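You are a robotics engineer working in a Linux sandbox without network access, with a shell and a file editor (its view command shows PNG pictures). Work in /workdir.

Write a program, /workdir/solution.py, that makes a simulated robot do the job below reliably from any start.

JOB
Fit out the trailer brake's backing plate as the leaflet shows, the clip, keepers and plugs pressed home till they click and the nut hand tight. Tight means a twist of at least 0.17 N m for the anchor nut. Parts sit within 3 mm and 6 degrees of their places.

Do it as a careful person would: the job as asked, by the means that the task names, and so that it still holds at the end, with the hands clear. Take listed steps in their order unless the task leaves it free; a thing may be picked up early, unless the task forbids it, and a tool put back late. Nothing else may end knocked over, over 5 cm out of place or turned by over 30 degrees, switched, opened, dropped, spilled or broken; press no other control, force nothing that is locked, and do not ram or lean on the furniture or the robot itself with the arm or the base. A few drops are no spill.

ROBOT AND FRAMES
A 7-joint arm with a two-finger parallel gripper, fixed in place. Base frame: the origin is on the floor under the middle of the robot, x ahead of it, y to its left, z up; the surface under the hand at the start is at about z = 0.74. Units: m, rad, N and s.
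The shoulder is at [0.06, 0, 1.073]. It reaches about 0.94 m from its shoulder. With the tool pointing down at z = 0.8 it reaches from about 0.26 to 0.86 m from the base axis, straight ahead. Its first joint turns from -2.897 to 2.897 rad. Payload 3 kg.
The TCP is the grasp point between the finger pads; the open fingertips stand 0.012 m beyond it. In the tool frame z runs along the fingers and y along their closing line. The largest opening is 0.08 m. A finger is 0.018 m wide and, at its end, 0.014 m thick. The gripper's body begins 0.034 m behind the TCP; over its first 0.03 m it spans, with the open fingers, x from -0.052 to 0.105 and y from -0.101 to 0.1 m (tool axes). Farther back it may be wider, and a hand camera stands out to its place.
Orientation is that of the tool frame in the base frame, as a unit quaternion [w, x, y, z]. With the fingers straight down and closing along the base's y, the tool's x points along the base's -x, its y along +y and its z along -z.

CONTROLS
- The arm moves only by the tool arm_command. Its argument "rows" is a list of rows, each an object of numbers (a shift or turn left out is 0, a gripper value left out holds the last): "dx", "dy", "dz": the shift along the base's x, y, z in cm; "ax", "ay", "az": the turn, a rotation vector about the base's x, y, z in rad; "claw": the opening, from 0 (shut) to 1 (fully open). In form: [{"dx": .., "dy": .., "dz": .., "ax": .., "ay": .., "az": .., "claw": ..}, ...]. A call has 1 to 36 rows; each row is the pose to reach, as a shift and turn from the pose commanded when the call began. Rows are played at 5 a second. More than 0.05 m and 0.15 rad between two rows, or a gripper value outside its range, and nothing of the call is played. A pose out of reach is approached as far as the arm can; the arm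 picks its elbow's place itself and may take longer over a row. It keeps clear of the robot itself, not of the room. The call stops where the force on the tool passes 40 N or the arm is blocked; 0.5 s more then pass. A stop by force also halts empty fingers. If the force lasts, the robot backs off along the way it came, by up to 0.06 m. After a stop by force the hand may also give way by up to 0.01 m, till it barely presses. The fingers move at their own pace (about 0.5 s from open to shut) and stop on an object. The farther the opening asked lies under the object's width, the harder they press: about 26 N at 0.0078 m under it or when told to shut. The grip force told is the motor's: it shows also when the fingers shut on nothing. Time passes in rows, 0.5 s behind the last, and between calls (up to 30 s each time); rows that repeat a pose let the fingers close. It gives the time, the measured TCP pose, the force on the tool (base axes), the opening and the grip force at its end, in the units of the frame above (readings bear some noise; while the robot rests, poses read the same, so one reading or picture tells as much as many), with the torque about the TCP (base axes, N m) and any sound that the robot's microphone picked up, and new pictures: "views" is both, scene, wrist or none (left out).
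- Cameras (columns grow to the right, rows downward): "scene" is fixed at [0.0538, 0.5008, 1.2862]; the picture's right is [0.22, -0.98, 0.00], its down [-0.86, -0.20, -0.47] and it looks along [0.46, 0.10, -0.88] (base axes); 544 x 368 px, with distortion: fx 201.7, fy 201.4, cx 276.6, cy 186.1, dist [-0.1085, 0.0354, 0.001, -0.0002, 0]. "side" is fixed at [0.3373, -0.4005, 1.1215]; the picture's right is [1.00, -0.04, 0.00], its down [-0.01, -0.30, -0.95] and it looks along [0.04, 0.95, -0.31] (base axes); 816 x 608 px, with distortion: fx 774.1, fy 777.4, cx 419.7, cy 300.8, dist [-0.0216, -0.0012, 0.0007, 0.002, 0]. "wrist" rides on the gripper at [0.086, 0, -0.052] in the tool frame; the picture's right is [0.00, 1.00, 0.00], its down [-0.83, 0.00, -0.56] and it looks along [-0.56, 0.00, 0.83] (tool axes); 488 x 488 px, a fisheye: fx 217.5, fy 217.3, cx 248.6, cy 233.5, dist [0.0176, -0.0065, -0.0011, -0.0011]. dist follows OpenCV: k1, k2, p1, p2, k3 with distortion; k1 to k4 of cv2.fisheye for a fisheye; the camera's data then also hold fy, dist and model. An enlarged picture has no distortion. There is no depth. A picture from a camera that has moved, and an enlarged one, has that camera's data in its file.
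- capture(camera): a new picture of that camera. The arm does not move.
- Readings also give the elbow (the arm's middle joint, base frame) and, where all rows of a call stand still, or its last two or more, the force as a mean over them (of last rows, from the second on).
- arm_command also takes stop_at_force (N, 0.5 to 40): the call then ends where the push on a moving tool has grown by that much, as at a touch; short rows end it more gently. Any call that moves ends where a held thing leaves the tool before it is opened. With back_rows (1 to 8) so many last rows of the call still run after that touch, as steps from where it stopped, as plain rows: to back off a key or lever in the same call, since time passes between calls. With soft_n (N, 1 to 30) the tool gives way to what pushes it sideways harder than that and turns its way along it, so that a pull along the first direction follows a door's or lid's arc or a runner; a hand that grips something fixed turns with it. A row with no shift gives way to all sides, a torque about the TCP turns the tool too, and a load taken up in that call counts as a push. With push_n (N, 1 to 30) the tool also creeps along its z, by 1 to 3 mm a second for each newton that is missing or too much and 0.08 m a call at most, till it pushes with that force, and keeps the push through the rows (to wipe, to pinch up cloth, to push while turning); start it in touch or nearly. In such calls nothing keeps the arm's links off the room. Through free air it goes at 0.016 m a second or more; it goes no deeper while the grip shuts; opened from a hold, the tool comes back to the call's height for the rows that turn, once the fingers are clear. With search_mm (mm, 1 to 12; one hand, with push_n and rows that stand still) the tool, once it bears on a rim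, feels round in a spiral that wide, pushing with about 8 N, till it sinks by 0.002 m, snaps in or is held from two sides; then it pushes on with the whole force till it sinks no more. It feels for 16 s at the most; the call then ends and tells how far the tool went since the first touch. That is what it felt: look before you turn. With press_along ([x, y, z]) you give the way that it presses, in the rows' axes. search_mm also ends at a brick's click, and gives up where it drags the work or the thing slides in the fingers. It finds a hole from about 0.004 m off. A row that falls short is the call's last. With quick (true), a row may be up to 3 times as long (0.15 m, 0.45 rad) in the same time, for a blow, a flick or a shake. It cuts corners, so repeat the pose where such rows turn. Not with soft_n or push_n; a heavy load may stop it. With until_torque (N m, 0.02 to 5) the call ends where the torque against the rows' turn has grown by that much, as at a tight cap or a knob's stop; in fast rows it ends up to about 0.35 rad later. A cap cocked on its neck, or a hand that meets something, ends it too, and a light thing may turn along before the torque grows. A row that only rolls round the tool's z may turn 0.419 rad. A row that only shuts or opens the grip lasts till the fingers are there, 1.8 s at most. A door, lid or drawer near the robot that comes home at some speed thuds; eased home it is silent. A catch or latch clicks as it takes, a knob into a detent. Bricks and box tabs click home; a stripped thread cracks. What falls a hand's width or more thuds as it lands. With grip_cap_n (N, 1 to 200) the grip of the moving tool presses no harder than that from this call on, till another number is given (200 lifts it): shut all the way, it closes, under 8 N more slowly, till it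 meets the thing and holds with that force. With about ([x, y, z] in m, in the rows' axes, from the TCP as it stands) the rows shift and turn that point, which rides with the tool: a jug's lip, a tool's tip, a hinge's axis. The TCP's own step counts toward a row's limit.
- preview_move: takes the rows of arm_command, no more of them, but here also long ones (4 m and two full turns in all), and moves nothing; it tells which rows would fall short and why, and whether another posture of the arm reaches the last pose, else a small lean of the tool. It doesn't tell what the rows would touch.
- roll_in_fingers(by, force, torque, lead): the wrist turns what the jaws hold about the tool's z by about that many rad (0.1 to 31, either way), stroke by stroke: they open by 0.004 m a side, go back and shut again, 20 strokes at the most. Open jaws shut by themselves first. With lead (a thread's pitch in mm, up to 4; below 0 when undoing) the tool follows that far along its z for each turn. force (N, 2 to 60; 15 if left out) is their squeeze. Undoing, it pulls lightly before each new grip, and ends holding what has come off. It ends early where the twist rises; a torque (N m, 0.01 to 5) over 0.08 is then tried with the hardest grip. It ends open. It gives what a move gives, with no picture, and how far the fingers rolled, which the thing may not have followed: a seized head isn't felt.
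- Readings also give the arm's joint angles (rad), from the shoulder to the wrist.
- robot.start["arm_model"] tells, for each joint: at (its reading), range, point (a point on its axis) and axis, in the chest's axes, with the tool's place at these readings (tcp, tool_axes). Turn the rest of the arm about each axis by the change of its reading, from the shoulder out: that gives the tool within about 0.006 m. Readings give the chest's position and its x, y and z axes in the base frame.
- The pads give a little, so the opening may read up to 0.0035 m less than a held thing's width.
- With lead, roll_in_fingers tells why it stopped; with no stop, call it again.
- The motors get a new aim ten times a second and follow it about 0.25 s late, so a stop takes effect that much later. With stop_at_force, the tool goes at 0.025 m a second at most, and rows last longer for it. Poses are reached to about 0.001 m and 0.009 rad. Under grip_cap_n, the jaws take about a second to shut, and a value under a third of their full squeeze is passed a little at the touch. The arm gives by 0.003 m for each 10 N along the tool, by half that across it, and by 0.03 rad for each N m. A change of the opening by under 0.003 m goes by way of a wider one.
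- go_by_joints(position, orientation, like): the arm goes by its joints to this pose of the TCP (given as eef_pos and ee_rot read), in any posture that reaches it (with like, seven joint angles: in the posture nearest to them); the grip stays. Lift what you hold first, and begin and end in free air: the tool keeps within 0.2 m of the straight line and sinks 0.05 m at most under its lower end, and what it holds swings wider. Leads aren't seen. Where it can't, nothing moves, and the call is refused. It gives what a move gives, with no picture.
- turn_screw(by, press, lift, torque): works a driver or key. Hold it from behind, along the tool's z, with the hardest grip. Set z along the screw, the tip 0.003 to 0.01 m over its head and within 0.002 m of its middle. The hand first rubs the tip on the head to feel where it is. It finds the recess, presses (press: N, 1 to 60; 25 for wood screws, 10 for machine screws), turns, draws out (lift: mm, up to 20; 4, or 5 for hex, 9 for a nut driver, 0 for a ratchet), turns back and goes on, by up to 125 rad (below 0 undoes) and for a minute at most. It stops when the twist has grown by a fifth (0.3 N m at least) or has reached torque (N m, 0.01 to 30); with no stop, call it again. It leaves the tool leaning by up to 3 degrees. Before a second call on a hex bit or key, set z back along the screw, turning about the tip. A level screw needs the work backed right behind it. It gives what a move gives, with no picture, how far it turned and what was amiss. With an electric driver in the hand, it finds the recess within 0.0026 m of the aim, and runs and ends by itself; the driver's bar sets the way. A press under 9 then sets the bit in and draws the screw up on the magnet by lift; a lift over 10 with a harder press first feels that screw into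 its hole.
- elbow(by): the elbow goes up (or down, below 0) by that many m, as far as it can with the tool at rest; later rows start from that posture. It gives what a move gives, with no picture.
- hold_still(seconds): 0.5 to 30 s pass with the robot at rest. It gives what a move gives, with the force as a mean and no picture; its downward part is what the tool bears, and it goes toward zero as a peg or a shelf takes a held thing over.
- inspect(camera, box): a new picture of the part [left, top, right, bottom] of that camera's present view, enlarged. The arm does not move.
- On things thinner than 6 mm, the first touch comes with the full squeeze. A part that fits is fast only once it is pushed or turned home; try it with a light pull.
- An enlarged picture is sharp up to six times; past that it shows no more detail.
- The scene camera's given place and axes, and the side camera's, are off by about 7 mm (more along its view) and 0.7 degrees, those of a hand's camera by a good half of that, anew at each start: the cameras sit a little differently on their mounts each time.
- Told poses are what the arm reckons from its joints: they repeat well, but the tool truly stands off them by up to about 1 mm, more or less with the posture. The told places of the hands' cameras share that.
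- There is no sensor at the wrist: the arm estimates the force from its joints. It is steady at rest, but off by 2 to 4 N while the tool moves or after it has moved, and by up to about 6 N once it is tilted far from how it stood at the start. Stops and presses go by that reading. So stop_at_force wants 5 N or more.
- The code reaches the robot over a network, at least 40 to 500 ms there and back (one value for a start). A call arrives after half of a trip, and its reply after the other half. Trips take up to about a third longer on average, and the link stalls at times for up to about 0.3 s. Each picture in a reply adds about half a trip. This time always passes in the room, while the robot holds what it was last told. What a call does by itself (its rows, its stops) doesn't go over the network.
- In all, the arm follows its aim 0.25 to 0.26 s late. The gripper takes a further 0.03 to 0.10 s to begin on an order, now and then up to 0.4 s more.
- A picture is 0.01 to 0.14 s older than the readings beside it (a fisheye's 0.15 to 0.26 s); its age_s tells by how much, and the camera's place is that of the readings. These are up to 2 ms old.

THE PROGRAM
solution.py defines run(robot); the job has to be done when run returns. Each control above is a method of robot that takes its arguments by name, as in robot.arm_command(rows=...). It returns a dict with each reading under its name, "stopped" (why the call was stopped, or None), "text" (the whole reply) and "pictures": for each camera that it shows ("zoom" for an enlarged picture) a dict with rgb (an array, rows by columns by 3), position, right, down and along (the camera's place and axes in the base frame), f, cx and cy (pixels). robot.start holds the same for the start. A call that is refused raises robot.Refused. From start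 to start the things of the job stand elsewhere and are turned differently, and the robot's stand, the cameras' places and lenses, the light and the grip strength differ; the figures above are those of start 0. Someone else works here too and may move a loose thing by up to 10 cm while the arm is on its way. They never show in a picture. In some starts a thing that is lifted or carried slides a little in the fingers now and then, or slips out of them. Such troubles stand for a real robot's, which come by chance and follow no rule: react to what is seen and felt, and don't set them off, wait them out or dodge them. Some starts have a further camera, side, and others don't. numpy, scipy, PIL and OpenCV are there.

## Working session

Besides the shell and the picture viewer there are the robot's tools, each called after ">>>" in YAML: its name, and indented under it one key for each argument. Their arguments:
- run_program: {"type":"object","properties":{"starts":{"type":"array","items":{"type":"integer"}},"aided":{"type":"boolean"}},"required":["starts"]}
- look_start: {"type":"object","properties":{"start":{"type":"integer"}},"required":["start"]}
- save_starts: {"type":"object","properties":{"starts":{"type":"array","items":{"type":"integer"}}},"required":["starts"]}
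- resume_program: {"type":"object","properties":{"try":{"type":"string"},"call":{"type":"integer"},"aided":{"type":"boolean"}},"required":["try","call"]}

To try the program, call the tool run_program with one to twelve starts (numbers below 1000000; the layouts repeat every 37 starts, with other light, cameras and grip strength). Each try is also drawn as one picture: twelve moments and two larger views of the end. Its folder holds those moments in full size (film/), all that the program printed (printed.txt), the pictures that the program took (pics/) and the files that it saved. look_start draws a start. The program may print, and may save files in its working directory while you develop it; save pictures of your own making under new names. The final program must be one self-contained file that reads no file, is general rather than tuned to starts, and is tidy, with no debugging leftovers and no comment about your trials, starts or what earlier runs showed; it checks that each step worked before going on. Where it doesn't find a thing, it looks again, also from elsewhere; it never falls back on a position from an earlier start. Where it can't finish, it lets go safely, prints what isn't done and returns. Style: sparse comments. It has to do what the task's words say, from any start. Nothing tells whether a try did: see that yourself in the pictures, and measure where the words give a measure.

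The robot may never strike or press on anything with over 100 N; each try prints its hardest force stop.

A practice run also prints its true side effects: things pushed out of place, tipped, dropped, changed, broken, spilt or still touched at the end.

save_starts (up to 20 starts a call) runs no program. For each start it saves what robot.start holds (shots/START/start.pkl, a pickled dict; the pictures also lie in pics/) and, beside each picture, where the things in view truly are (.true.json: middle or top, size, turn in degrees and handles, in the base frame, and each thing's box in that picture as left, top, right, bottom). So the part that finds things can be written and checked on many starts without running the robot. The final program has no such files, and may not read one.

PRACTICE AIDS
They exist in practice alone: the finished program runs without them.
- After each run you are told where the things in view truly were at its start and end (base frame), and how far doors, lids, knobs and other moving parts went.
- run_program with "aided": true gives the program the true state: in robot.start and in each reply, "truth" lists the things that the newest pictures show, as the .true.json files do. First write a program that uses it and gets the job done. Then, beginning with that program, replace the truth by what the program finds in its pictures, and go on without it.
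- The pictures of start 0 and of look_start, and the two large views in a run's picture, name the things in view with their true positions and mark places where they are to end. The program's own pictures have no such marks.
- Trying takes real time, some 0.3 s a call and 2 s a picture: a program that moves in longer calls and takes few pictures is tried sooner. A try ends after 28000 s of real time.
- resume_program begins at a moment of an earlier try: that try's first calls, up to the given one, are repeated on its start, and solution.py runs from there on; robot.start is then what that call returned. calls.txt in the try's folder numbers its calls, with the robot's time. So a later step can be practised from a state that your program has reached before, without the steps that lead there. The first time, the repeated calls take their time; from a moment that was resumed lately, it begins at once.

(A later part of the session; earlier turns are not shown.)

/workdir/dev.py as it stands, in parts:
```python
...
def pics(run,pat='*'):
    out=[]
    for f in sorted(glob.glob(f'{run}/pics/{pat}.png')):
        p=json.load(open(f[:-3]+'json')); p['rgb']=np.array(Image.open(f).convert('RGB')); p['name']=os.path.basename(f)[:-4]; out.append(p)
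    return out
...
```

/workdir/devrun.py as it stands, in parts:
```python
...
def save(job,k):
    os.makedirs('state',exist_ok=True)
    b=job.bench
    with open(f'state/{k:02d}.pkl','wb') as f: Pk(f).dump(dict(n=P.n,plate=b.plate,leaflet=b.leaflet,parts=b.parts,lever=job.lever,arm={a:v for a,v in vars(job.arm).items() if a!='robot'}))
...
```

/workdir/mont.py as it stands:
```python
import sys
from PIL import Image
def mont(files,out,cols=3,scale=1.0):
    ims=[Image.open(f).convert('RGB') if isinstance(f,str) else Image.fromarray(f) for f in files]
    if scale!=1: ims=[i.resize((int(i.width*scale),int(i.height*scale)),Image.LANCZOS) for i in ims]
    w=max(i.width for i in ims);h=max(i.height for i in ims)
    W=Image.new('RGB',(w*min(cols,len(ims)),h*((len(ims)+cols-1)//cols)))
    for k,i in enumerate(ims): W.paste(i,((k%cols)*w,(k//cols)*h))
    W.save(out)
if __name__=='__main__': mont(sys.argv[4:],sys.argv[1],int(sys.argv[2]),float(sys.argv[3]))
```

```bash
cd /workdir && cat src/a_geo.py; cat t11.py; cat show.py; ls runs/011_start0 runs/011_start0/film
```

```text
"""Fits out the trailer brake's backing plate, guided by the wrist camera."""
import functools
import itertools

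import cv2
import numpy as np
from scipy.spatial import ConvexHull
from scipy.spatial.transform import Rotation

MM = 1e-3
X, Y, Z = np.eye(3)


# ---------------------------------------------------------------- poses

def rot(vec):
    return cv2.Rodrigues(np.asarray(vec, float))[0]


def rotvec(R):
    return Rotation.from_matrix(R).as_rotvec()


def pose(p=(0, 0, 0), R=None):
    T = np.eye(4)
    T[:3, 3] = p
    if R is not None:
        T[:3, :3] = R
    return T


def inv(T):
    return pose(-T[:3, :3].T @ T[:3, 3], T[:3, :3].T)


def apply(T, points):
    return np.asarray(points, float) @ T[:3, :3].T + T[:3, 3]


def shifted(T, by):
    return pose(T[:3, 3] + by, T[:3, :3])


def nudged(T, x):
    """T shifted by x[:3] and turned about its own origin by x[3:], in the outer axes."""
    return pose(T[:3, 3] + x[:3], rot(x[3:]) @ T[:3, :3])


def difference(T, T0):
    return np.r_[T[:3, 3] - T0[:3, 3], rotvec(T[:3, :3] @ T0[:3, :3].T)]


def norm(v):
    return np.linalg.norm(v, axis=-1)


def unit(v):
    return v / np.maximum(norm(v), 1e-12)[..., None]


def heading(angle):
    return np.array([np.cos(angle), np.sin(angle), 0.0])


def bearing(v):
    return np.arctan2(v[1], v[0])


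def wrap(angle):
    return (angle + np.pi) % (2 * np.pi) - np.pi


def angle_between(a, b):
    return np.arctan2(norm(np.cross(a, b)), np.dot(a, b))


def swing(a, b):
    """The shortest rotation that takes direction a to direction b."""
    axis = np.cross(a, b)
    if norm(axis) < 1e-9:
        axis = np.cross(a, X if abs(a[0]) < 0.9 else Y)
    return rot(unit(axis) * angle_between(a, b))


# ---------------------------------------------------------------- shapes

class Shape:
    """A mesh of quads with the edges that can show in a picture."""

    def __init__(self, pieces):
        verts, quads, edges, sides, lines = [], [], [], [], []
        nv = nq = 0
        for v, q, drawn in pieces:
            keep = norm(np.cross(v[q[:, 2]] - v[q[:, 0]], v[q[:, 3]] - v[q[:, 1]])) > 1e-14
            q = q[keep]
            owners = {}
            for i, quad in enumerate(q.tolist()):
                for a, b in zip(quad, quad[1:] + quad[:1]):
                    owners.setdefault((min(a, b), max(a, b)), []).append(i)
            for (a, b), faces in owners.items():
                edges.append((a + nv, b + nv))
                sides.append((faces[0] + nq, faces[-1] + nq))
                lines.append(drawn(a, b))
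            verts.append(v)
            quads.append(q + nv)
            nv, nq = nv + len(v), nq + len(q)
        self.verts, self.quads = np.vstack(verts), np.vstack(quads)
        self.edges, self.sides, self.lines = np.array(edges), np.array(sides), np.array(lines)
        corner = self.verts[self.quads]
        self.normals = unit(np.cross(corner[:, 2] - corner[:, 0], corner[:, 3] - corner[:, 1]))
        self.offsets = (self.normals * corner[:, 0]).sum(1)

    def facing(self, eye):
        return self.normals @ eye > self.offsets

    def cloud(self, gap):
        """Points spread over the surface, at most gap apart."""
        points = []
        for a, b, c, d in self.verts[self.quads]:
            s = np.linspace(0, 1, int(max(norm(b - a), norm(c - d)) / gap) + 2)[:, None, None]
            t = np.linspace(0, 1, int(max(norm(d - a), norm(c - b)) / gap) + 2)[None, :, None]
            points.append(((a + s * (b - a)) * (1 - t) + (d + s * (c - d)) * t).reshape(-1, 3))
        points = np.vstack(points)
        return points[np.unique(np.round(points / (0.7 * gap)), axis=0, return_index=True)[1]]


def lathe(profile, at=(0, 0), n=32, arc=None, smooth=False):
    """A counter-clockwise (radius, height) outline in mm, turned about z; arc is in degrees."""
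    profile = np.array(profile, float)
    m = len(profile)
    angles = np.radians(np.linspace(*(arc or (0, 360)), n + 1))[:n + bool(arc)]
    v = np.array([[at[0] + r * np.cos(a), at[1] + r * np.sin(a), z] for a in angles for r, z in profile])
    k = len(angles)
    q = [(i * m + j, (i + 1) % k * m + j, (i + 1) % k * m + (j + 1) % m, i * m + (j + 1) % m)
         for i in range(n) for j in range(m)]
    if arc:
        q += [(0, 1, 2, 3), (n * m + 3, n * m + 2, n * m + 1, n * m)]

    def drawn(a, b):
        if a // m != b // m:
            return not smooth
        return a // m in (0, n) if arc else n <= 6 and profile[a % m, 1] != profile[b % m, 1]
    return v * MM, np.array(q), drawn


def ring(inner, outer, low, high, **how):
    return lathe([(inner, low), (outer, low), (outer, high), (inner, high)], **how)


def rod(radius, low, high, chamfer=0.0, **how):
    top = [(radius, high - chamfer), (radius - chamfer, high)] if chamfer else [(radius, high)]
    return lathe([(0, low), (radius, low)] + top + [(0, high)], **how)


def block(xs, ys, zs):
    v = np.array([(x, y, z) for x in sorted(xs) for y in sorted(ys) for z in sorted(zs)], float)
    q = [(0, 1, 3, 2), (4, 6, 7, 5), (0, 4, 5, 1), (2, 3, 7, 6), (0, 2, 6, 4), (1, 5, 7, 3)]
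    return v * MM, np.array(q), lambda a, b: True


def moved(T, pieces):
    return [(apply(T, v), q, drawn) for v, q, drawn in pieces]


# ---------------------------------------------------------------- pictures and fitting

class View:
    """A wrist picture with the camera's told pose."""

    def __init__(self, picture):
        self.rgb = np.asarray(picture["rgb"])
        axes = np.array([picture["right"], picture["down"], picture["along"]], float).T
        self.told = pose(picture["position"], Rotation.from_matrix(axes).as_matrix())
        self.focal = np.array([picture["f"], picture.get("fy", picture["f"])])
        self.centre = np.array([picture["cx"], picture["cy"]], float)
        self.dist = np.array(picture["dist"][:4]) if picture.get("model") == "fisheye" else None
        self.size = np.array(self.rgb.shape[1::-1])
        self.cam = self.told
        self.known = np.ones(self.size[::-1], bool)
        self.white = np.full(3, 128.0)
        self.hand = self.covered = None
        self.blockers = []
        self.blurred = {}

    def pixels(self, c):
        """Pixel places of points given in the camera's frame."""
        if self.dist is None:
            return c[..., :2] / np.maximum(c[..., 2:], 1e-4) * self.focal + self.centre
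        r = norm(c[..., :2])
        a = np.arctan2(r, c[..., 2])
        bent = a * (1 + a ** 2 * np.polyval(self.dist[::-1], np.minimum(a, 1.3) ** 2))
        return c[..., :2] * (bent / np.maximum(r, 1e-9))[..., None] * self.focal + self.centre

    def project(self, points):
        return self.pixels(apply(inv(self.cam), points))

    def rays(self, px):
        m = (np.asarray(px, float) - self.centre) / self.focal
        if self.dist is not None:
            bent = np.maximum(norm(m), 1e-9)
            a = bent
            for _ in range(5):
                a = bent / (1 + a ** 2 * np.polyval(self.dist[::-1], np.minimum(a, 1.3) ** 2))
            m = m * (np.tan(np.minimum(a, 1.4)) / bent)[..., None]
        return unit(np.concatenate([m, np.ones_like(m[..., :1])], -1)) @ self.cam[:3, :3].T

    def on_level(self, px, z):
        d = self.rays(px)
        return self.cam[:3, 3] + d * ((z - self.cam[2, 3]) / np.minimum(d[..., 2:], -1e-3))

    def inside(self, px, margin=3):
        return ((px > margin) & (px < self.size - 1 - margin)).all(-1)

    def tones(self, blur):
        if blur not in self.blurred:
            self.blurred[blur] = np.log(cv2.GaussianBlur(self.rgb.astype(np.float32), (0, 0), blur) + 12)
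        return self.blurred[blur]

    def sees(self, points, margin=3):
        """Which points lie in the picture and not behind the hand."""
        local = apply(inv(self.cam), points)
        px = self.pixels(local)
        if self.covered is None:
            hand = silhouette(self, *self.hand) if self.hand else np.zeros(self.size[::-1], bool)
            self.covered = cv2.dilate(hand.astype(np.uint8), np.ones((7, 7)))
        free = sample(self.covered, px.reshape(1, -1, 2) if px.ndim < 3 else px).reshape(px.shape[:-1]) == 0
        return self.inside(px, margin) & (local[..., 2] > 0.4 * norm(local)) & free

    def facing(self, centre, radius, scale):
        """The view turned straight at a point and resampled to scale metres a pixel."""
        ray = centre - self.cam[:3, 3]
        R = swing(self.cam[:3, 2], ray) @ self.cam[:3, :3]
        half = int(radius / scale)
        grid = np.mgrid[-half:half + 1, -half:half + 1][::-1].transpose(1, 2, 0) * scale
        px = self.project(centre + grid @ R[:, :2].T)
        shrink = norm(px[half, half + 1] - px[half, half])
        source = cv2.GaussianBlur(self.rgb, (0, 0), 0.4 * shrink) if shrink > 1.5 else self.rgb
        view = View(dict(rgb=sample(source, px), position=self.cam[:3, 3], right=R[:, 0], down=R[:, 1],
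                         along=R[:, 2], f=norm(ray) / scale, cx=half, cy=half))
        view.hand, view.blockers, view.white = self.hand, self.blockers, self.white
        view.known = self.inside(px, 1)
        return view


def sample(image, px):
    px = px.astype(np.float32)
    return cv2.remap(image, px[..., 0], px[..., 1], cv2.INTER_LINEAR, borderMode=cv2.BORDER_REPLICATE)


def hidden(points, shape, T, slack=0.5 * MM):
    """Which points the shape at T hides from an eye at the origin."""
    front = shape.facing(inv(T)[:3, 3])
    corners = apply(T, shape.verts)[shape.quads[front]]
    ahead = corners[..., 2].max(1) > 2 * MM
    corners, normals = corners[ahead], shape.normals[front][ahead] @ T[:3, :3].T
    flat = corners[..., :2] / np.maximum(corners[..., 2:], 1 * MM)
    p = points[:, :2] / np.maximum(points[:, 2:], 1 * MM)
    low, high = flat.min(1), flat.max(1)
    i, j = np.nonzero((p[:, :1] > low[:, 0]) & (p[:, :1] < high[:, 0])
                      & (p[:, 1:] > low[:, 1]) & (p[:, 1:] < high[:, 1]))
    spoke = flat[j] - p[i, None]
    onward = np.roll(spoke, -1, 1)
    within = (spoke[..., 0] * onward[..., 1] - spoke[..., 1] * onward[..., 0] <= 1e-14).all(1)
    behind = ((corners[j, 0] - points[i]) * normals[j]).sum(1) > 0.2 * slack
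    result = np.zeros(len(points), bool)
    result[i[within & behind]] = True
    return result


def outline(view, shape, T, spacing):
    """Visible points on the shape's edges, in its own frame: edge numbers and fractions."""
    C = inv(view.cam) @ T
    front = shape.facing(inv(C)[:3, 3])[shape.sides]
    index = np.nonzero((front[:, 0] != front[:, 1]) | (shape.lines & front[:, 0]))[0]
    ends = apply(C, shape.verts)[shape.edges[index]]
    px = view.pixels(ends)
    length = np.minimum(norm(px[:, 1] - px[:, 0]), 1500) * (ends[..., 2].min(1) > 5 * MM)
    total = np.cumsum(length)
    marks = np.arange(spacing / 2, total[-1], spacing)
    k = np.searchsorted(total, marks)
    t = 1 - (total[k] - marks) / length[k]
    points = ends[k, 0] + t[:, None] * (ends[k, 1] - ends[k, 0])
    px = view.pixels(points)
    keep = np.nonzero(view.inside(px))[0]
    keep = keep[view.known[px[keep, 1].astype(int), px[keep, 0].astype(int)]]
    for other, place in [(shape, T)] + [view.hand] * bool(view.hand) + view.blockers:
        keep = keep[~hidden(points[keep], other, inv(view.cam) @ place)]
    return index[k[keep]], t[keep]


def edge_points(shape, index, t):
    a, b = shape.verts[shape.edges[index, 0]], shape.verts[shape.edges[index, 1]]
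    return a + t[:, None] * (b - a), unit(b - a)


def edge_pixels(view, T, points, tangents):
    px = view.project(apply(T, points))
    along = unit(view.project(apply(T, points + 0.1 * MM * tangents)) - px)
    return px, along[:, ::-1] * [-1, 1]


def contrast(view, px, normal, steps, blur):
    """The strength of the picture's edges across each normal, at the given offsets."""
    image = view.tones(blur)
    spots = px[:, None] + normal[:, None] * steps[None, :, None]
    across, along = normal[:, None] * blur, normal[:, None, ::-1] * [-1, 1] * blur
    rise = sum(sample(image, spots + across + s * along) - sample(image, spots - across + s * along)
               for s in (-1.5, 0, 1.5)) / 3
    drift = sample(image, spots + along) - sample(image, spots - along)
    grey = rise.mean(-1, keepdims=True)
    strength = np.sqrt(grey[..., 0] ** 2 + 3 * ((rise - grey) ** 2).sum(-1))
    return np.maximum(strength - 0.7 * np.abs(drift.mean(-1)), 0)


def match_edges(view, px, normal, reach):
    """For each point, the offset to the likeliest edge within reach, and its weight."""
    blur = 0.8 if reach <= 5 else 1.3 if reach <= 12 else 2.2
    steps = np.arange(-reach, reach + 0.01, blur * 0.625)
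    s = contrast(view, px, normal, steps, blur)
    mid = s[:, 1:-1]
    worth = mid / (mid + 0.08) * ((mid >= s[:, :-2]) & (mid >= s[:, 2:]))
    k = (worth * np.exp(-0.8 * (steps[1:-1] / reach) ** 2)).argmax(1)
    rows = np.arange(len(px))
    left, top, right = s[rows, k], s[rows, k + 1], s[rows, k + 2]
    between = np.clip(0.5 * (right - left) / np.maximum(2 * top - left - right, 1e-6), -0.5, 0.5)
    return steps[k + 1] + between * (steps[1] - steps[0]), worth[rows, k] ** 2


def edge_terms(view, shape, T, reach, spacing=4.0, with_camera=False):
    """Edge offsets in pixels, their weights, and how they change with the pose (and camera)."""
    points, tangents = edge_points(shape, *outline(view, shape, T, spacing))
    if len(points) < 4:
        return np.zeros(0), np.zeros(0), np.zeros((0, 12 if with_camera else 6))
    px, normal = edge_pixels(view, T, points, tangents)
    offset, weight = match_edges(view, px, normal, reach)
    tiny = 1e-5 * np.eye(6)
    frames = [inv(view.cam) @ nudged(T, e) for e in tiny]
    if with_camera:
        frames += [inv(view.cam @ nudged(np.eye(4), e)) @ T for e in tiny]
    slopes = [((view.pixels(apply(C, points)) - px) * normal).sum(1) / 1e-5 for C in frames]
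    return offset, weight, np.array(slopes).T


def in_axes(T, sigma):
    """The spread of a pose, given along the axes of T."""
    return np.kron(np.eye(2), T[:3, :3]) * sigma


def robust_step(terms, reach, strayed, sigma):
    offset, weight, J = (np.concatenate(t) for t in zip(*terms))
    root = np.diag(sigma) if np.ndim(sigma) == 1 else sigma
    firmness = np.linalg.inv(root @ root.T)
    step = np.zeros(J.shape[1])
    for k in range(5):
        w = 0.25 * weight / (1 + ((offset - J @ step) / (0.3 * reach)) ** 2) ** (1 + k // 3)
        w /= max(1.0, reach / 4) ** 2
        step = np.linalg.solve((J.T * w) @ J + firmness, J.T @ (w * offset) - firmness @ strayed)
    return step


def refine(views, shape, T, reaches, sigma, prior=None, spacing=4.0):
    """The pose near T that lays the shape's edges on the pictures' edges."""
    prior = T if prior is None else prior
    for reach in reaches:
        terms = [edge_terms(v, shape, T, reach, spacing) for v in views]
        T = nudged(T, robust_step(terms, reach, difference(T, prior), sigma))
    return T


def support(view, shape, T, slack=1.5):
    """The share of the shape's visible edges that the picture shows, and their number."""
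    points, tangents = edge_points(shape, *outline(view, shape, T, 3.0))
    if len(points) < 8:
        return 0.0, 0
    px, normal = edge_pixels(view, T, points, tangents)
    steps = np.arange(-12, 13) * 0.25 * slack
    s = contrast(view, px, normal, steps, 1.0)
    near = s[:, 8:17].max(1)
    lift = np.maximum(near - 0.6 * np.minimum(s[:, :3].mean(1), s[:, -3:].mean(1)), 0)
    peaked = np.minimum(near / np.maximum(s.max(1), 1e-6), 1) ** 2
    return float((peaked * lift ** 2 / (lift ** 2 + 0.04 ** 2)).mean()), len(points)


def silhouette(view, shape, T, frontal=0.0):
    """The mask of the pixels that the shape covers; with frontal, only by faces turned that much to the camera."""
    C = inv(view.cam) @ T
    eye = inv(C)[:3, 3]
    corners = apply(C, shape.verts)[shape.quads[shape.normals @ eye - shape.offsets > frontal * norm(eye)]]
    corners = corners[corners[..., 2].min(1) > 2 * MM]
    mask = np.zeros(view.size[::-1], np.uint8)
    for quad in np.round(np.clip(view.pixels(corners), -4000, 4000) * 8).astype(np.int32):
        cv2.fillConvexPoly(mask, quad, 1, shift=3)
    return mask > 0
from devrun import *
st=pickle.load(open('shots/0/start.pkl','rb')); m=st['arm_model']
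print([k for k in m])
def fk(q):
    T=pose(st['chest position']); out=[]
    for a,p,q0,qq in zip(m['axis'],m['point'],m['at'],q):
        T=T@pose(p)@pose(R=rot(np.array(a)*(qq-q0)))@pose(-np.array(p)); out.append((apply(T,p),T[:3,:3]@a))
    return out,T@pose(m['tcp'],np.array(m['tool_axes']).T)
class R: start=st
arm=Arm(R)
d=load('runs/011_start0/keep/0200_examine.pkl')
for q in ([0.54,0.82,-0.56,1.65,0.98,1.62,0.4],[0.62,1.26,1.14,1.69,-1.28,1.12,-0.96],m['at']):
    J,T=fk(q)
    print('tcp',T[:3,3],tilt_of(T@FLIPPED),np.round(arm.posture(T),2))
    for k in (3,4,5,6): print(k,np.round(J[k][0],3),np.round(J[k][1],2),np.round(apply(inv(d['plate']),J[k][0]),3))
print(apply(inv(d['plate']),d['leaflet'][:3,3]))
import sys,glob
from devrun import *
from dev import overlay,Image
run=glob.glob(f'/workdir/runs/{sys.argv[1]}')[0]
fs=[f for pat in sys.argv[2:] for f in sorted(glob.glob(f'{run}/keep/{pat}.pkl'))]
ims=[]
for f in fs:
    d=load(f); a=d['a']
    for v in d['views'][:2]:
        if d['tag']=='sight': items=[(PLATE,a[0])]+([(KINDS['lever'].shape,a[0]@d['lever'])] if d['lever'] is not None else [])
        elif d['tag']=='examine': items=[(KINDS[a[2]].shape,a[3])]
        elif d['tag']=='survey': items=[]
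        else: items=[(KINDS[a[0]].shape,a[2])]
        im=overlay(v,items,1,7); cv2.putText(im,f.split('/')[-1][:-4],(4,14),0,0.5,(255,255,0)); ims.append(np.pad(im,((0,488-im.shape[0]),(0,488-im.shape[1]),(0,0))))
n=min(len(ims),4 if len(ims)>9 else 3); ims+=[ims[0]*0]*(-len(ims)%n)
im=np.vstack([np.hstack(ims[k:k+n]) for k in range(0,len(ims),n)])
if n==4: im=cv2.resize(im,None,fx=0.75,fy=0.75,interpolation=cv2.INTER_AREA)
Image.fromarray(im).save('/workdir/tmp/s.png')
runs/011_start0:
calls.log
calls.txt
film
film.png
keep
log.txt
pics
printed.txt
solution.py
start.pkl
state

runs/011_start0/film:
00_0s.png
01_42s.png
02_79s.png
03_124s.png
04_160s.png
05_236s.png
06_300s.png
07_414s.png
08_519s.png
09_718s.png
10_840s.png
11_971s.png
```

```bash
cd /workdir && sed -n 192,208p runs/011_start0/calls.log | cut -c1-420; cat runs/011_start0/printed.txt | head -30; python3 t11.py; grep -n "" runs/011_start0/log.txt | sed -n 30,60p | cut -c1-220
```

```text
192 346.40 arm_command {'rows': 2} [423.2 419.8 839.6] [0.4 -0.8 -4.7] 0.008 25.4 [1.42, 0.47, -0.55, 2.18, 0.45, 0.6, -0.46] ['cmd', '[0.3 -0.1 0.0]', 'err', '[-0.1 0.1 0.2]']
193 352.50 arm_command {'rows': 27, 'stop_at_force': 7} [424.0 419.6 796.8] [-0.1 -2.9 -0.6] 0.008 25.9 [1.36, 0.56, -0.47, 2.16, 0.52, 0.53, -0.51] ['cmd', '[0.1 -0.1 -43.9]', 'err', '[0.7 -0.1 1.1]']
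194 353.80 arm_command {'rows': 2} [423.9 419.7 795.8] [1.0 -2.8 0.1] 0.015 0.3 [1.35, 0.56, -0.46, 2.16, 0.52, 0.52, -0.51] ['cmd', '[0.0 0.0 0.0]', 'err', '[-0.1 0.1 -1.0]']
195 355.80 arm_command {'rows': 7} [424.1 419.4 840.6] [2.1 -1.9 -2.1] 0.015 0.0 [1.4, 0.46, -0.53, 2.18, 0.43, 0.6, -0.44] ['cmd', '[0.2 -0.1 45.0]', 'err', '[-0.0 -0.2 -0.2]']
196 355.80 inspect {'camera': 'wrist'}
197 359.80 arm_command {'rows': 12} [597.2 165.7 855.4] [1.4 -0.3 1.2] 0.08 0.1 [0.98, 0.49, -0.68, 2.15, 0.5, 0.66, -0.75] ['cmd', '[173.1 -253.6 14.8]', 'err', '[0.0 -0.1 -0.0]']
198 359.80 inspect {'camera': 'wrist'}
199 364.00 arm_command {'rows': 16} [603.4 165.7 855.7] [0.2 -1.8 0.8] 0.08 0.0 [0.68, 0.42, -0.38, 2.15, 0.27, 0.61, -2.33] ['cmd', '[6.0 -0.2 0.0]', 'err', '[0.2 0.2 0.3]']
200 364.00 inspect {'camera': 'wrist'}
201 372.10 arm_command {'rows': 28} [605.3 161.6 875.8] [1.3 -3.2 2.2] 0.0298 0.0 [0.59, 0.67, -0.57, 1.75, 0.88, 1.5, -0.0] ['cmd', '[1.9 -3.2 19.7]', 'err', '[0.0 -0.9 0.4]']
202 374.50 arm_command {'rows': 9} [606.3 163.6 837.2] [4.2 -3.2 -1.6] 0.0298 0.0 [0.54, 0.82, -0.56, 1.65, 0.98, 1.62, 0.4] ['cmd', '[0.3 -0.5 -74.5]', 'err', '[0.7 2.5 35.9]', 'the wrist leant on something, up to 45 N', 'hardest press of base, trunk or arm so far: 41 N', 'stops so far: 1', 'stopped in row 9: the arm was blocked (hand on something out']
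203 380.10 arm_command {'rows': 20} [586.4 451.0 854.8] [2.2 -1.2 -0.8] 0.08 0.0 [1.17, 0.8, -0.56, 1.59, 0.51, 0.91, 0.08] ['cmd', '[-21.6 287.4 18.4]', 'err', '[1.7 0.0 -0.8]', 'the wrist leant on something, up to 44 N', 'hardest press of base, trunk or arm so far: 41 N', 'stops so far: 1']
204 380.10 inspect {'camera': 'wrist'}
205 384.40 arm_command {'rows': 16} [589.7 448.9 854.9] [-0.1 -1.5 0.8] 0.08 0.0 [0.92, 0.72, -0.25, 1.61, 0.23, 0.83, -1.52] ['cmd', '[3.7 -2.1 0.5]', 'err', '[-0.4 -0.0 -0.4]', 'hardest press of base, trunk or arm so far: 41 N', 'stops so far: 1']
206 384.40 inspect {'camera': 'wrist'}
207 391.40 arm_command {'rows': 16} [590.2 453.6 800.4] [1.7 -1.0 0.3] 0.0294 0.1 [1.08, 0.88, -0.45, 1.55, 0.49, 0.83, -0.31] ['cmd', '[0.8 5.0 -54.9]', 'err', '[-0.3 -0.3 0.4]', 'hardest press of base, trunk or arm so far: 41 N', 'stops so far: 1']
208 391.40 inspect {'camera': 'wrist'}
Traceback (most recent call last):
  File "/workdir/devrun.py", line 72, in play
    job.fit(step)
    ~~~~~~~^^^^^^
  File "/workdir/src/f_job.py", line 453, in fit
    raise Stuck(f"the {step.kind.name} could not be fitted")
sol.Stuck: the plug could not be fitted

['at', 'range', 'point', 'axis', 'slides', 'tcp', 'tool_axes']
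tcp [0.60662256 0.16656147 0.83710348] 50.2 [0.13 1.41 0.1  0.57]
3 [0.322 0.106 1.237] [-0.12  0.91 -0.39] [ 0.269 -0.267  0.477]
4 [0.654 0.064 1.032] [ 0.72 -0.19 -0.67] [ 0.533 -0.063  0.271]
5 [0.654 0.064 1.032] [0.5  0.81 0.31] [ 0.533 -0.063  0.271]
6 [0.659 0.11  0.901] [-0.52  0.57 -0.64] [ 0.504 -0.026  0.14 ]
tcp [0.0812039  0.65343593 0.78581651] 0.3 [ 0.15  0.63  0.01 -1.6 ]
3 [0.27  0.242 1.137] [-0.47  0.18  0.87] [ 0.136 -0.207  0.376]
4 [0.132 0.58  0.992] [-0.51  0.74 -0.43] [-0.201 -0.065  0.231]
5 [0.132 0.58  0.992] [-0.82 -0.57  0.  ] [-0.201 -0.065  0.231]
6 [0.082 0.653 0.886] [-0.01  0.   -1.  ] [-0.288 -0.049  0.125]
tcp [0.3631 0.3216 1.0719] 0.0 [0.31 1.05 0.   0.81]
3 [ 0.044 -0.012  1.399] [-0.73  0.69 -0.01] [ 0.156 -0.547  0.638]
4 [0.302 0.258 1.279] [ 0.6   0.63 -0.5 ] [ 0.147 -0.173  0.518]
5 [0.302 0.258 1.279] [-0.72  0.69  0.  ] [ 0.147 -0.173  0.518]
6 [0.363 0.322 1.172] [-0.  0. -1.] [ 0.146 -0.085  0.411]
[-0.064   0.253  -0.0207]
30:  96   155 aligned [0.3 -0.1 -0.1 -2.3 -1.3 -1.8] early 0
31:  97   160 inserted [0.2 0.1 -0.0 5.7 0.6 7.2] None [2.4 -2.0 2.5]
32: 100   163 check 0.53 [0.3 0.1 -0.1 1.3 -0.4 -0.0]
33: 100   163 ===== 3 clip cpu 16.79
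34: 104   171 examine clip [('plug', (0.04)), ('seat', (0.44)), ('clip', (0.74)), ('nut', (0.37))] moved [0.5 -0.7 0.7] tilt 180.00 gap 0.78
35: 107   183 pregrasp 0.72 shift [-0.3 -0.3 0.5] astray 0.45 tool tilt 60.00 hold [-3.3 0.0 10.8] open 26.00
36: 110   189 gripped [-0.5 0.5 0.5 -0.2 6.1 -0.2] 17.00 18.00 [-1.8 0.6 0.4]
37: 113   193 in hand 0.54 [-0.4 -0.0 0.5 -0.0 -1.2 -0.0] 17.00
38: 113   193 set down [-257.9 -141.9 5.6] tool 28.00 part 91.90
39: 115   201   down [0.4 0.2 0.2 1.6 5.4 0.8] None
40: 121   212 examine clip [('plug', (0.13)), ('seat', (0.34)), ('clip', (0.69)), ('nut', (0.41))] moved [-0.7 1.6 0.5] tilt 87.00 gap 0.27
41: 123   219 pregrasp 0.64 shift [-0.1 -0.0 -0.2] astray 0.08 tool tilt 42.00 hold [-0.3 0.0 8.7] open 26.00
42: 126   224 gripped [0.3 -0.3 -0.7 2.1 -0.0 1.8] 17.00 18.00 [-0.7 0.6 0.4]
43: 129   229 in hand 0.50 [-0.1 0.1 -0.0 -0.1 27.5 0.1] 17.00
44: 129   229 set down [-333.4 -146.6 4.5] tool 37.00 part 9.60
45: 131   239   down [-0.2 -0.0 -1.0 -5.0 2.0 1.0] None
46: 137   250 examine clip [('plug', (0.15)), ('seat', (0.42)), ('clip', (0.75)), ('nut', (0.41))] moved [-0.6 0.4 0.3] tilt 0.00 gap 0.30
47: 139   253 pregrasp 0.69 shift [0.1 -0.0 0.5] astray 0.20 tool tilt 0.00 hold [-0.0 0.0 7.1] open 26.00
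48: 142   259 gripped [-0.4 -0.0 1.0 -2.9 -1.1 -4.9] 17.00 18.00 [1.2 -0.3 1.4]
49: 145   263 in hand 0.31 [0.6 -0.1 1.0 -0.0 -8.5 -0.0] 17.00
50: 147   267 in hand 0.32 [0.6 0.0 2.1 -0.1 -6.6 -0.0] 16.60
51: 148   267 sight [-0.0 -0.3 -0.3 1.0 0.8 -0.2] post [0.6 -59.6 0.0]
52: 149   268 aligned [-0.1 0.1 0.5 1.2 0.2 0.8] early 0
53: 150   272 inserted [0.2 -0.7 1.5 1.7 2.1 0.8] F13 [0.6 -1.3 2.3]
54: 153   275 check 0.31 [-0.4 0.3 0.5 0.3 0.5 0.0]
55: 153   275 ===== 4 brown shoe cpu 24.19
56: 157   283 examine brown shoe [('brown shoe', (0.8)), ('grey shoe', (0.56))] moved [0.2 -0.2 -0.6] tilt 0.70 gap -0.51
57: 159   290 pregrasp 0.68 shift [-0.1 0.0 -0.1] astray 0.13 tool tilt 0.70 hold [-0.0 -121.7 35.2] open 15.00
58: 162   296 gripped [-0.1 -0.1 -0.1 0.1 4.2 -0.8] 8.00 7.00 [1.7 -1.6 0.4]
59: 165   300 in hand 0.58 [0.4 0.4 1.2 -7.4 4.3 4.5] 7.70
60: 167   304 in hand 0.46 [-0.0 0.2 0.3 -4.0 0.4 1.5] 7.70
```

View /workdir/runs/011_start0/film.png

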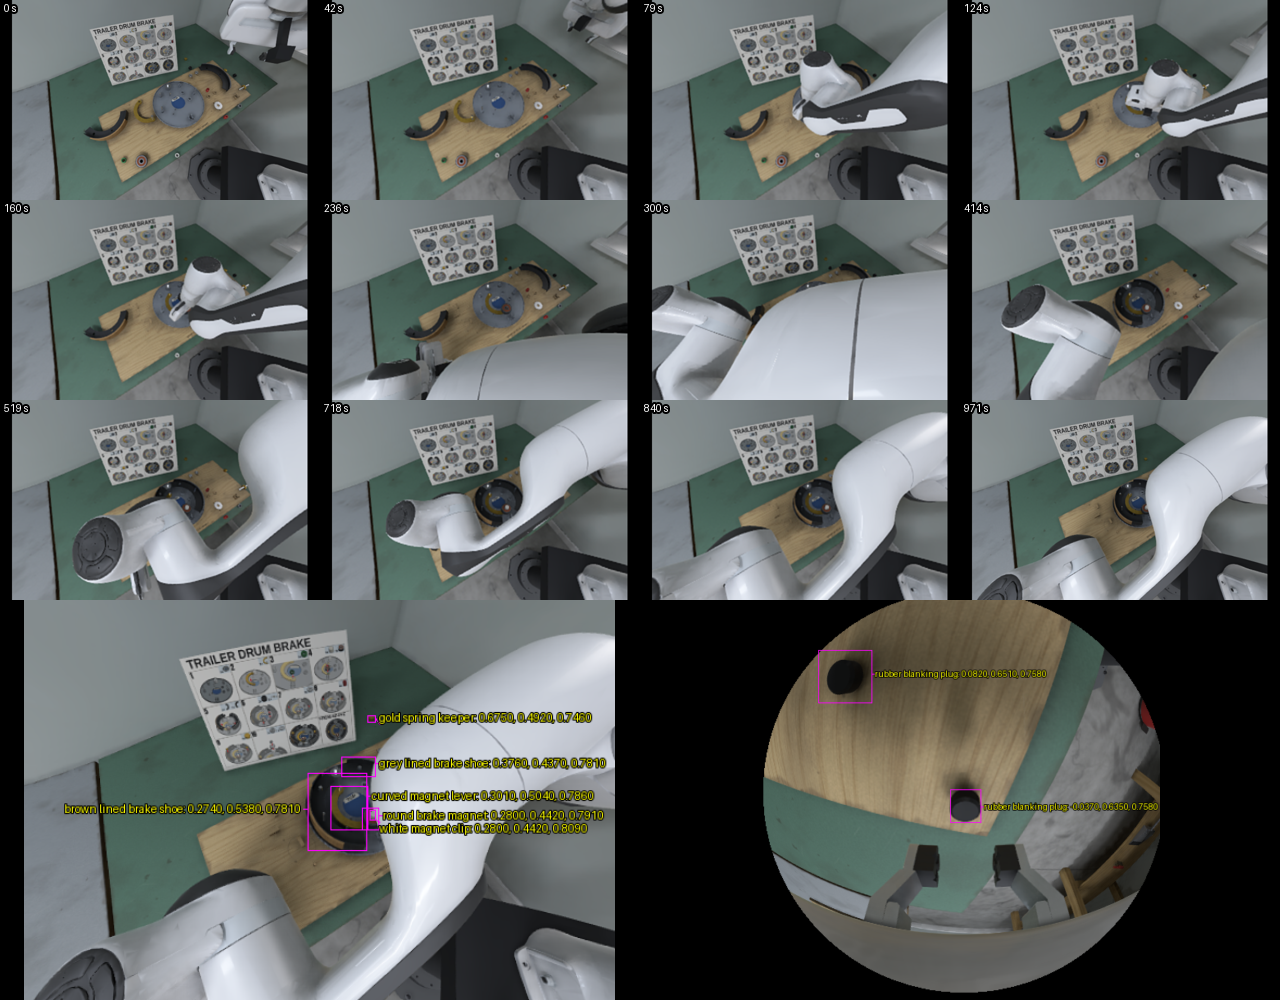

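```bash
cd /workdir && grep -n "^20[1-3]" runs/011_start0/calls.txt | cut -c1-600; python3 -c "
from PIL import Image
a=Image.open('runs/011_start0/film/05_236s.png').convert('RGB'); b=Image.open('runs/011_start0/film/07_414s.png').convert('RGB'); c=Image.open('start0/pics/000_side.png').convert('RGB'); d=Image.open('start0/pics/000_wrist.png').convert('RGB')
print(a.size,c.size)
im=Image.new('RGB',(1400,1100)); im.paste(a.resize((700,473)),(0,0)); im.paste(b.resize((700,473)),(700,0)); im.paste(c,(0,480)); im.paste(d,(830,480)); im.save('tmp/s.png')"
```

```text
201:201 372.1 s arm_command
202:202 374.5 s arm_command
203:203 380.1 s arm_command
(640, 400) (816, 608)
```

View /workdir/tmp/s.png

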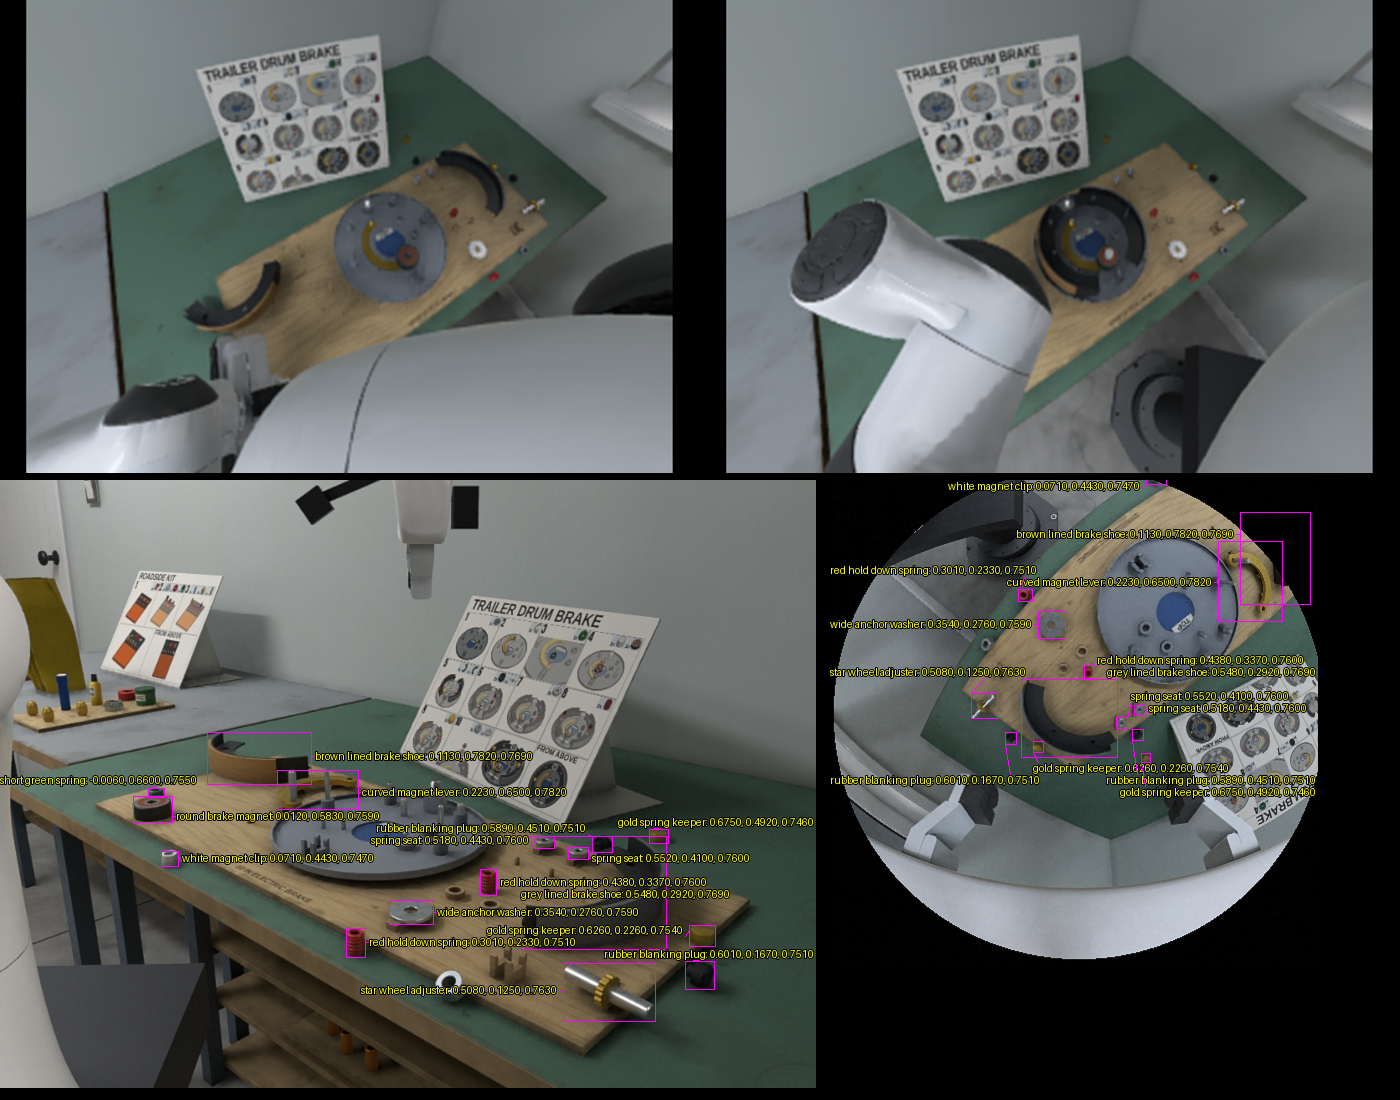

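```bash
cd /workdir && rm -f tmp/s.png; cat > t12.py <<'E'
from devrun import *
import dev
from dev import Image
ps=dev.pics('runs/011_start0','*wrist*')
print([ (p['name'],np.round(p['position'],2).tolist()) for p in ps][:8])
ims=[cv2.resize(p['rgb'],(700,700)) for p in (ps[0],ps[5],ps[6])] 
sc=dev.pics('shots/0','*scene*')[0]
ims.append(np.pad(cv2.resize(sc['rgb'][:184,360:],None,fx=3.8,fy=3.8),((0,1),(0,1),(0,0)))[:700,:700])
Image.fromarray(np.vstack([np.hstack(ims[:2]),np.hstack(ims[2:])])).save('tmp/s.png')
E
OMP_NUM_THREADS=1 python3 t12.py
```

```text
[('000_wrist', [0.28, 0.32, 1.12]), ('002_wrist', [0.4, 0.26, 1.16]), ('020_wrist', [0.11, 0.7, 1.08]), ('024_wrist', [0.23, 0.58, 1.09]), ('029_wrist', [0.37, 0.44, 1.09]), ('033_wrist', [0.51, 0.3, 1.09]), ('038_wrist', [0.65, 0.15, 1.09]), ('059_wrist', [0.23, 0.44, 0.86])]
```

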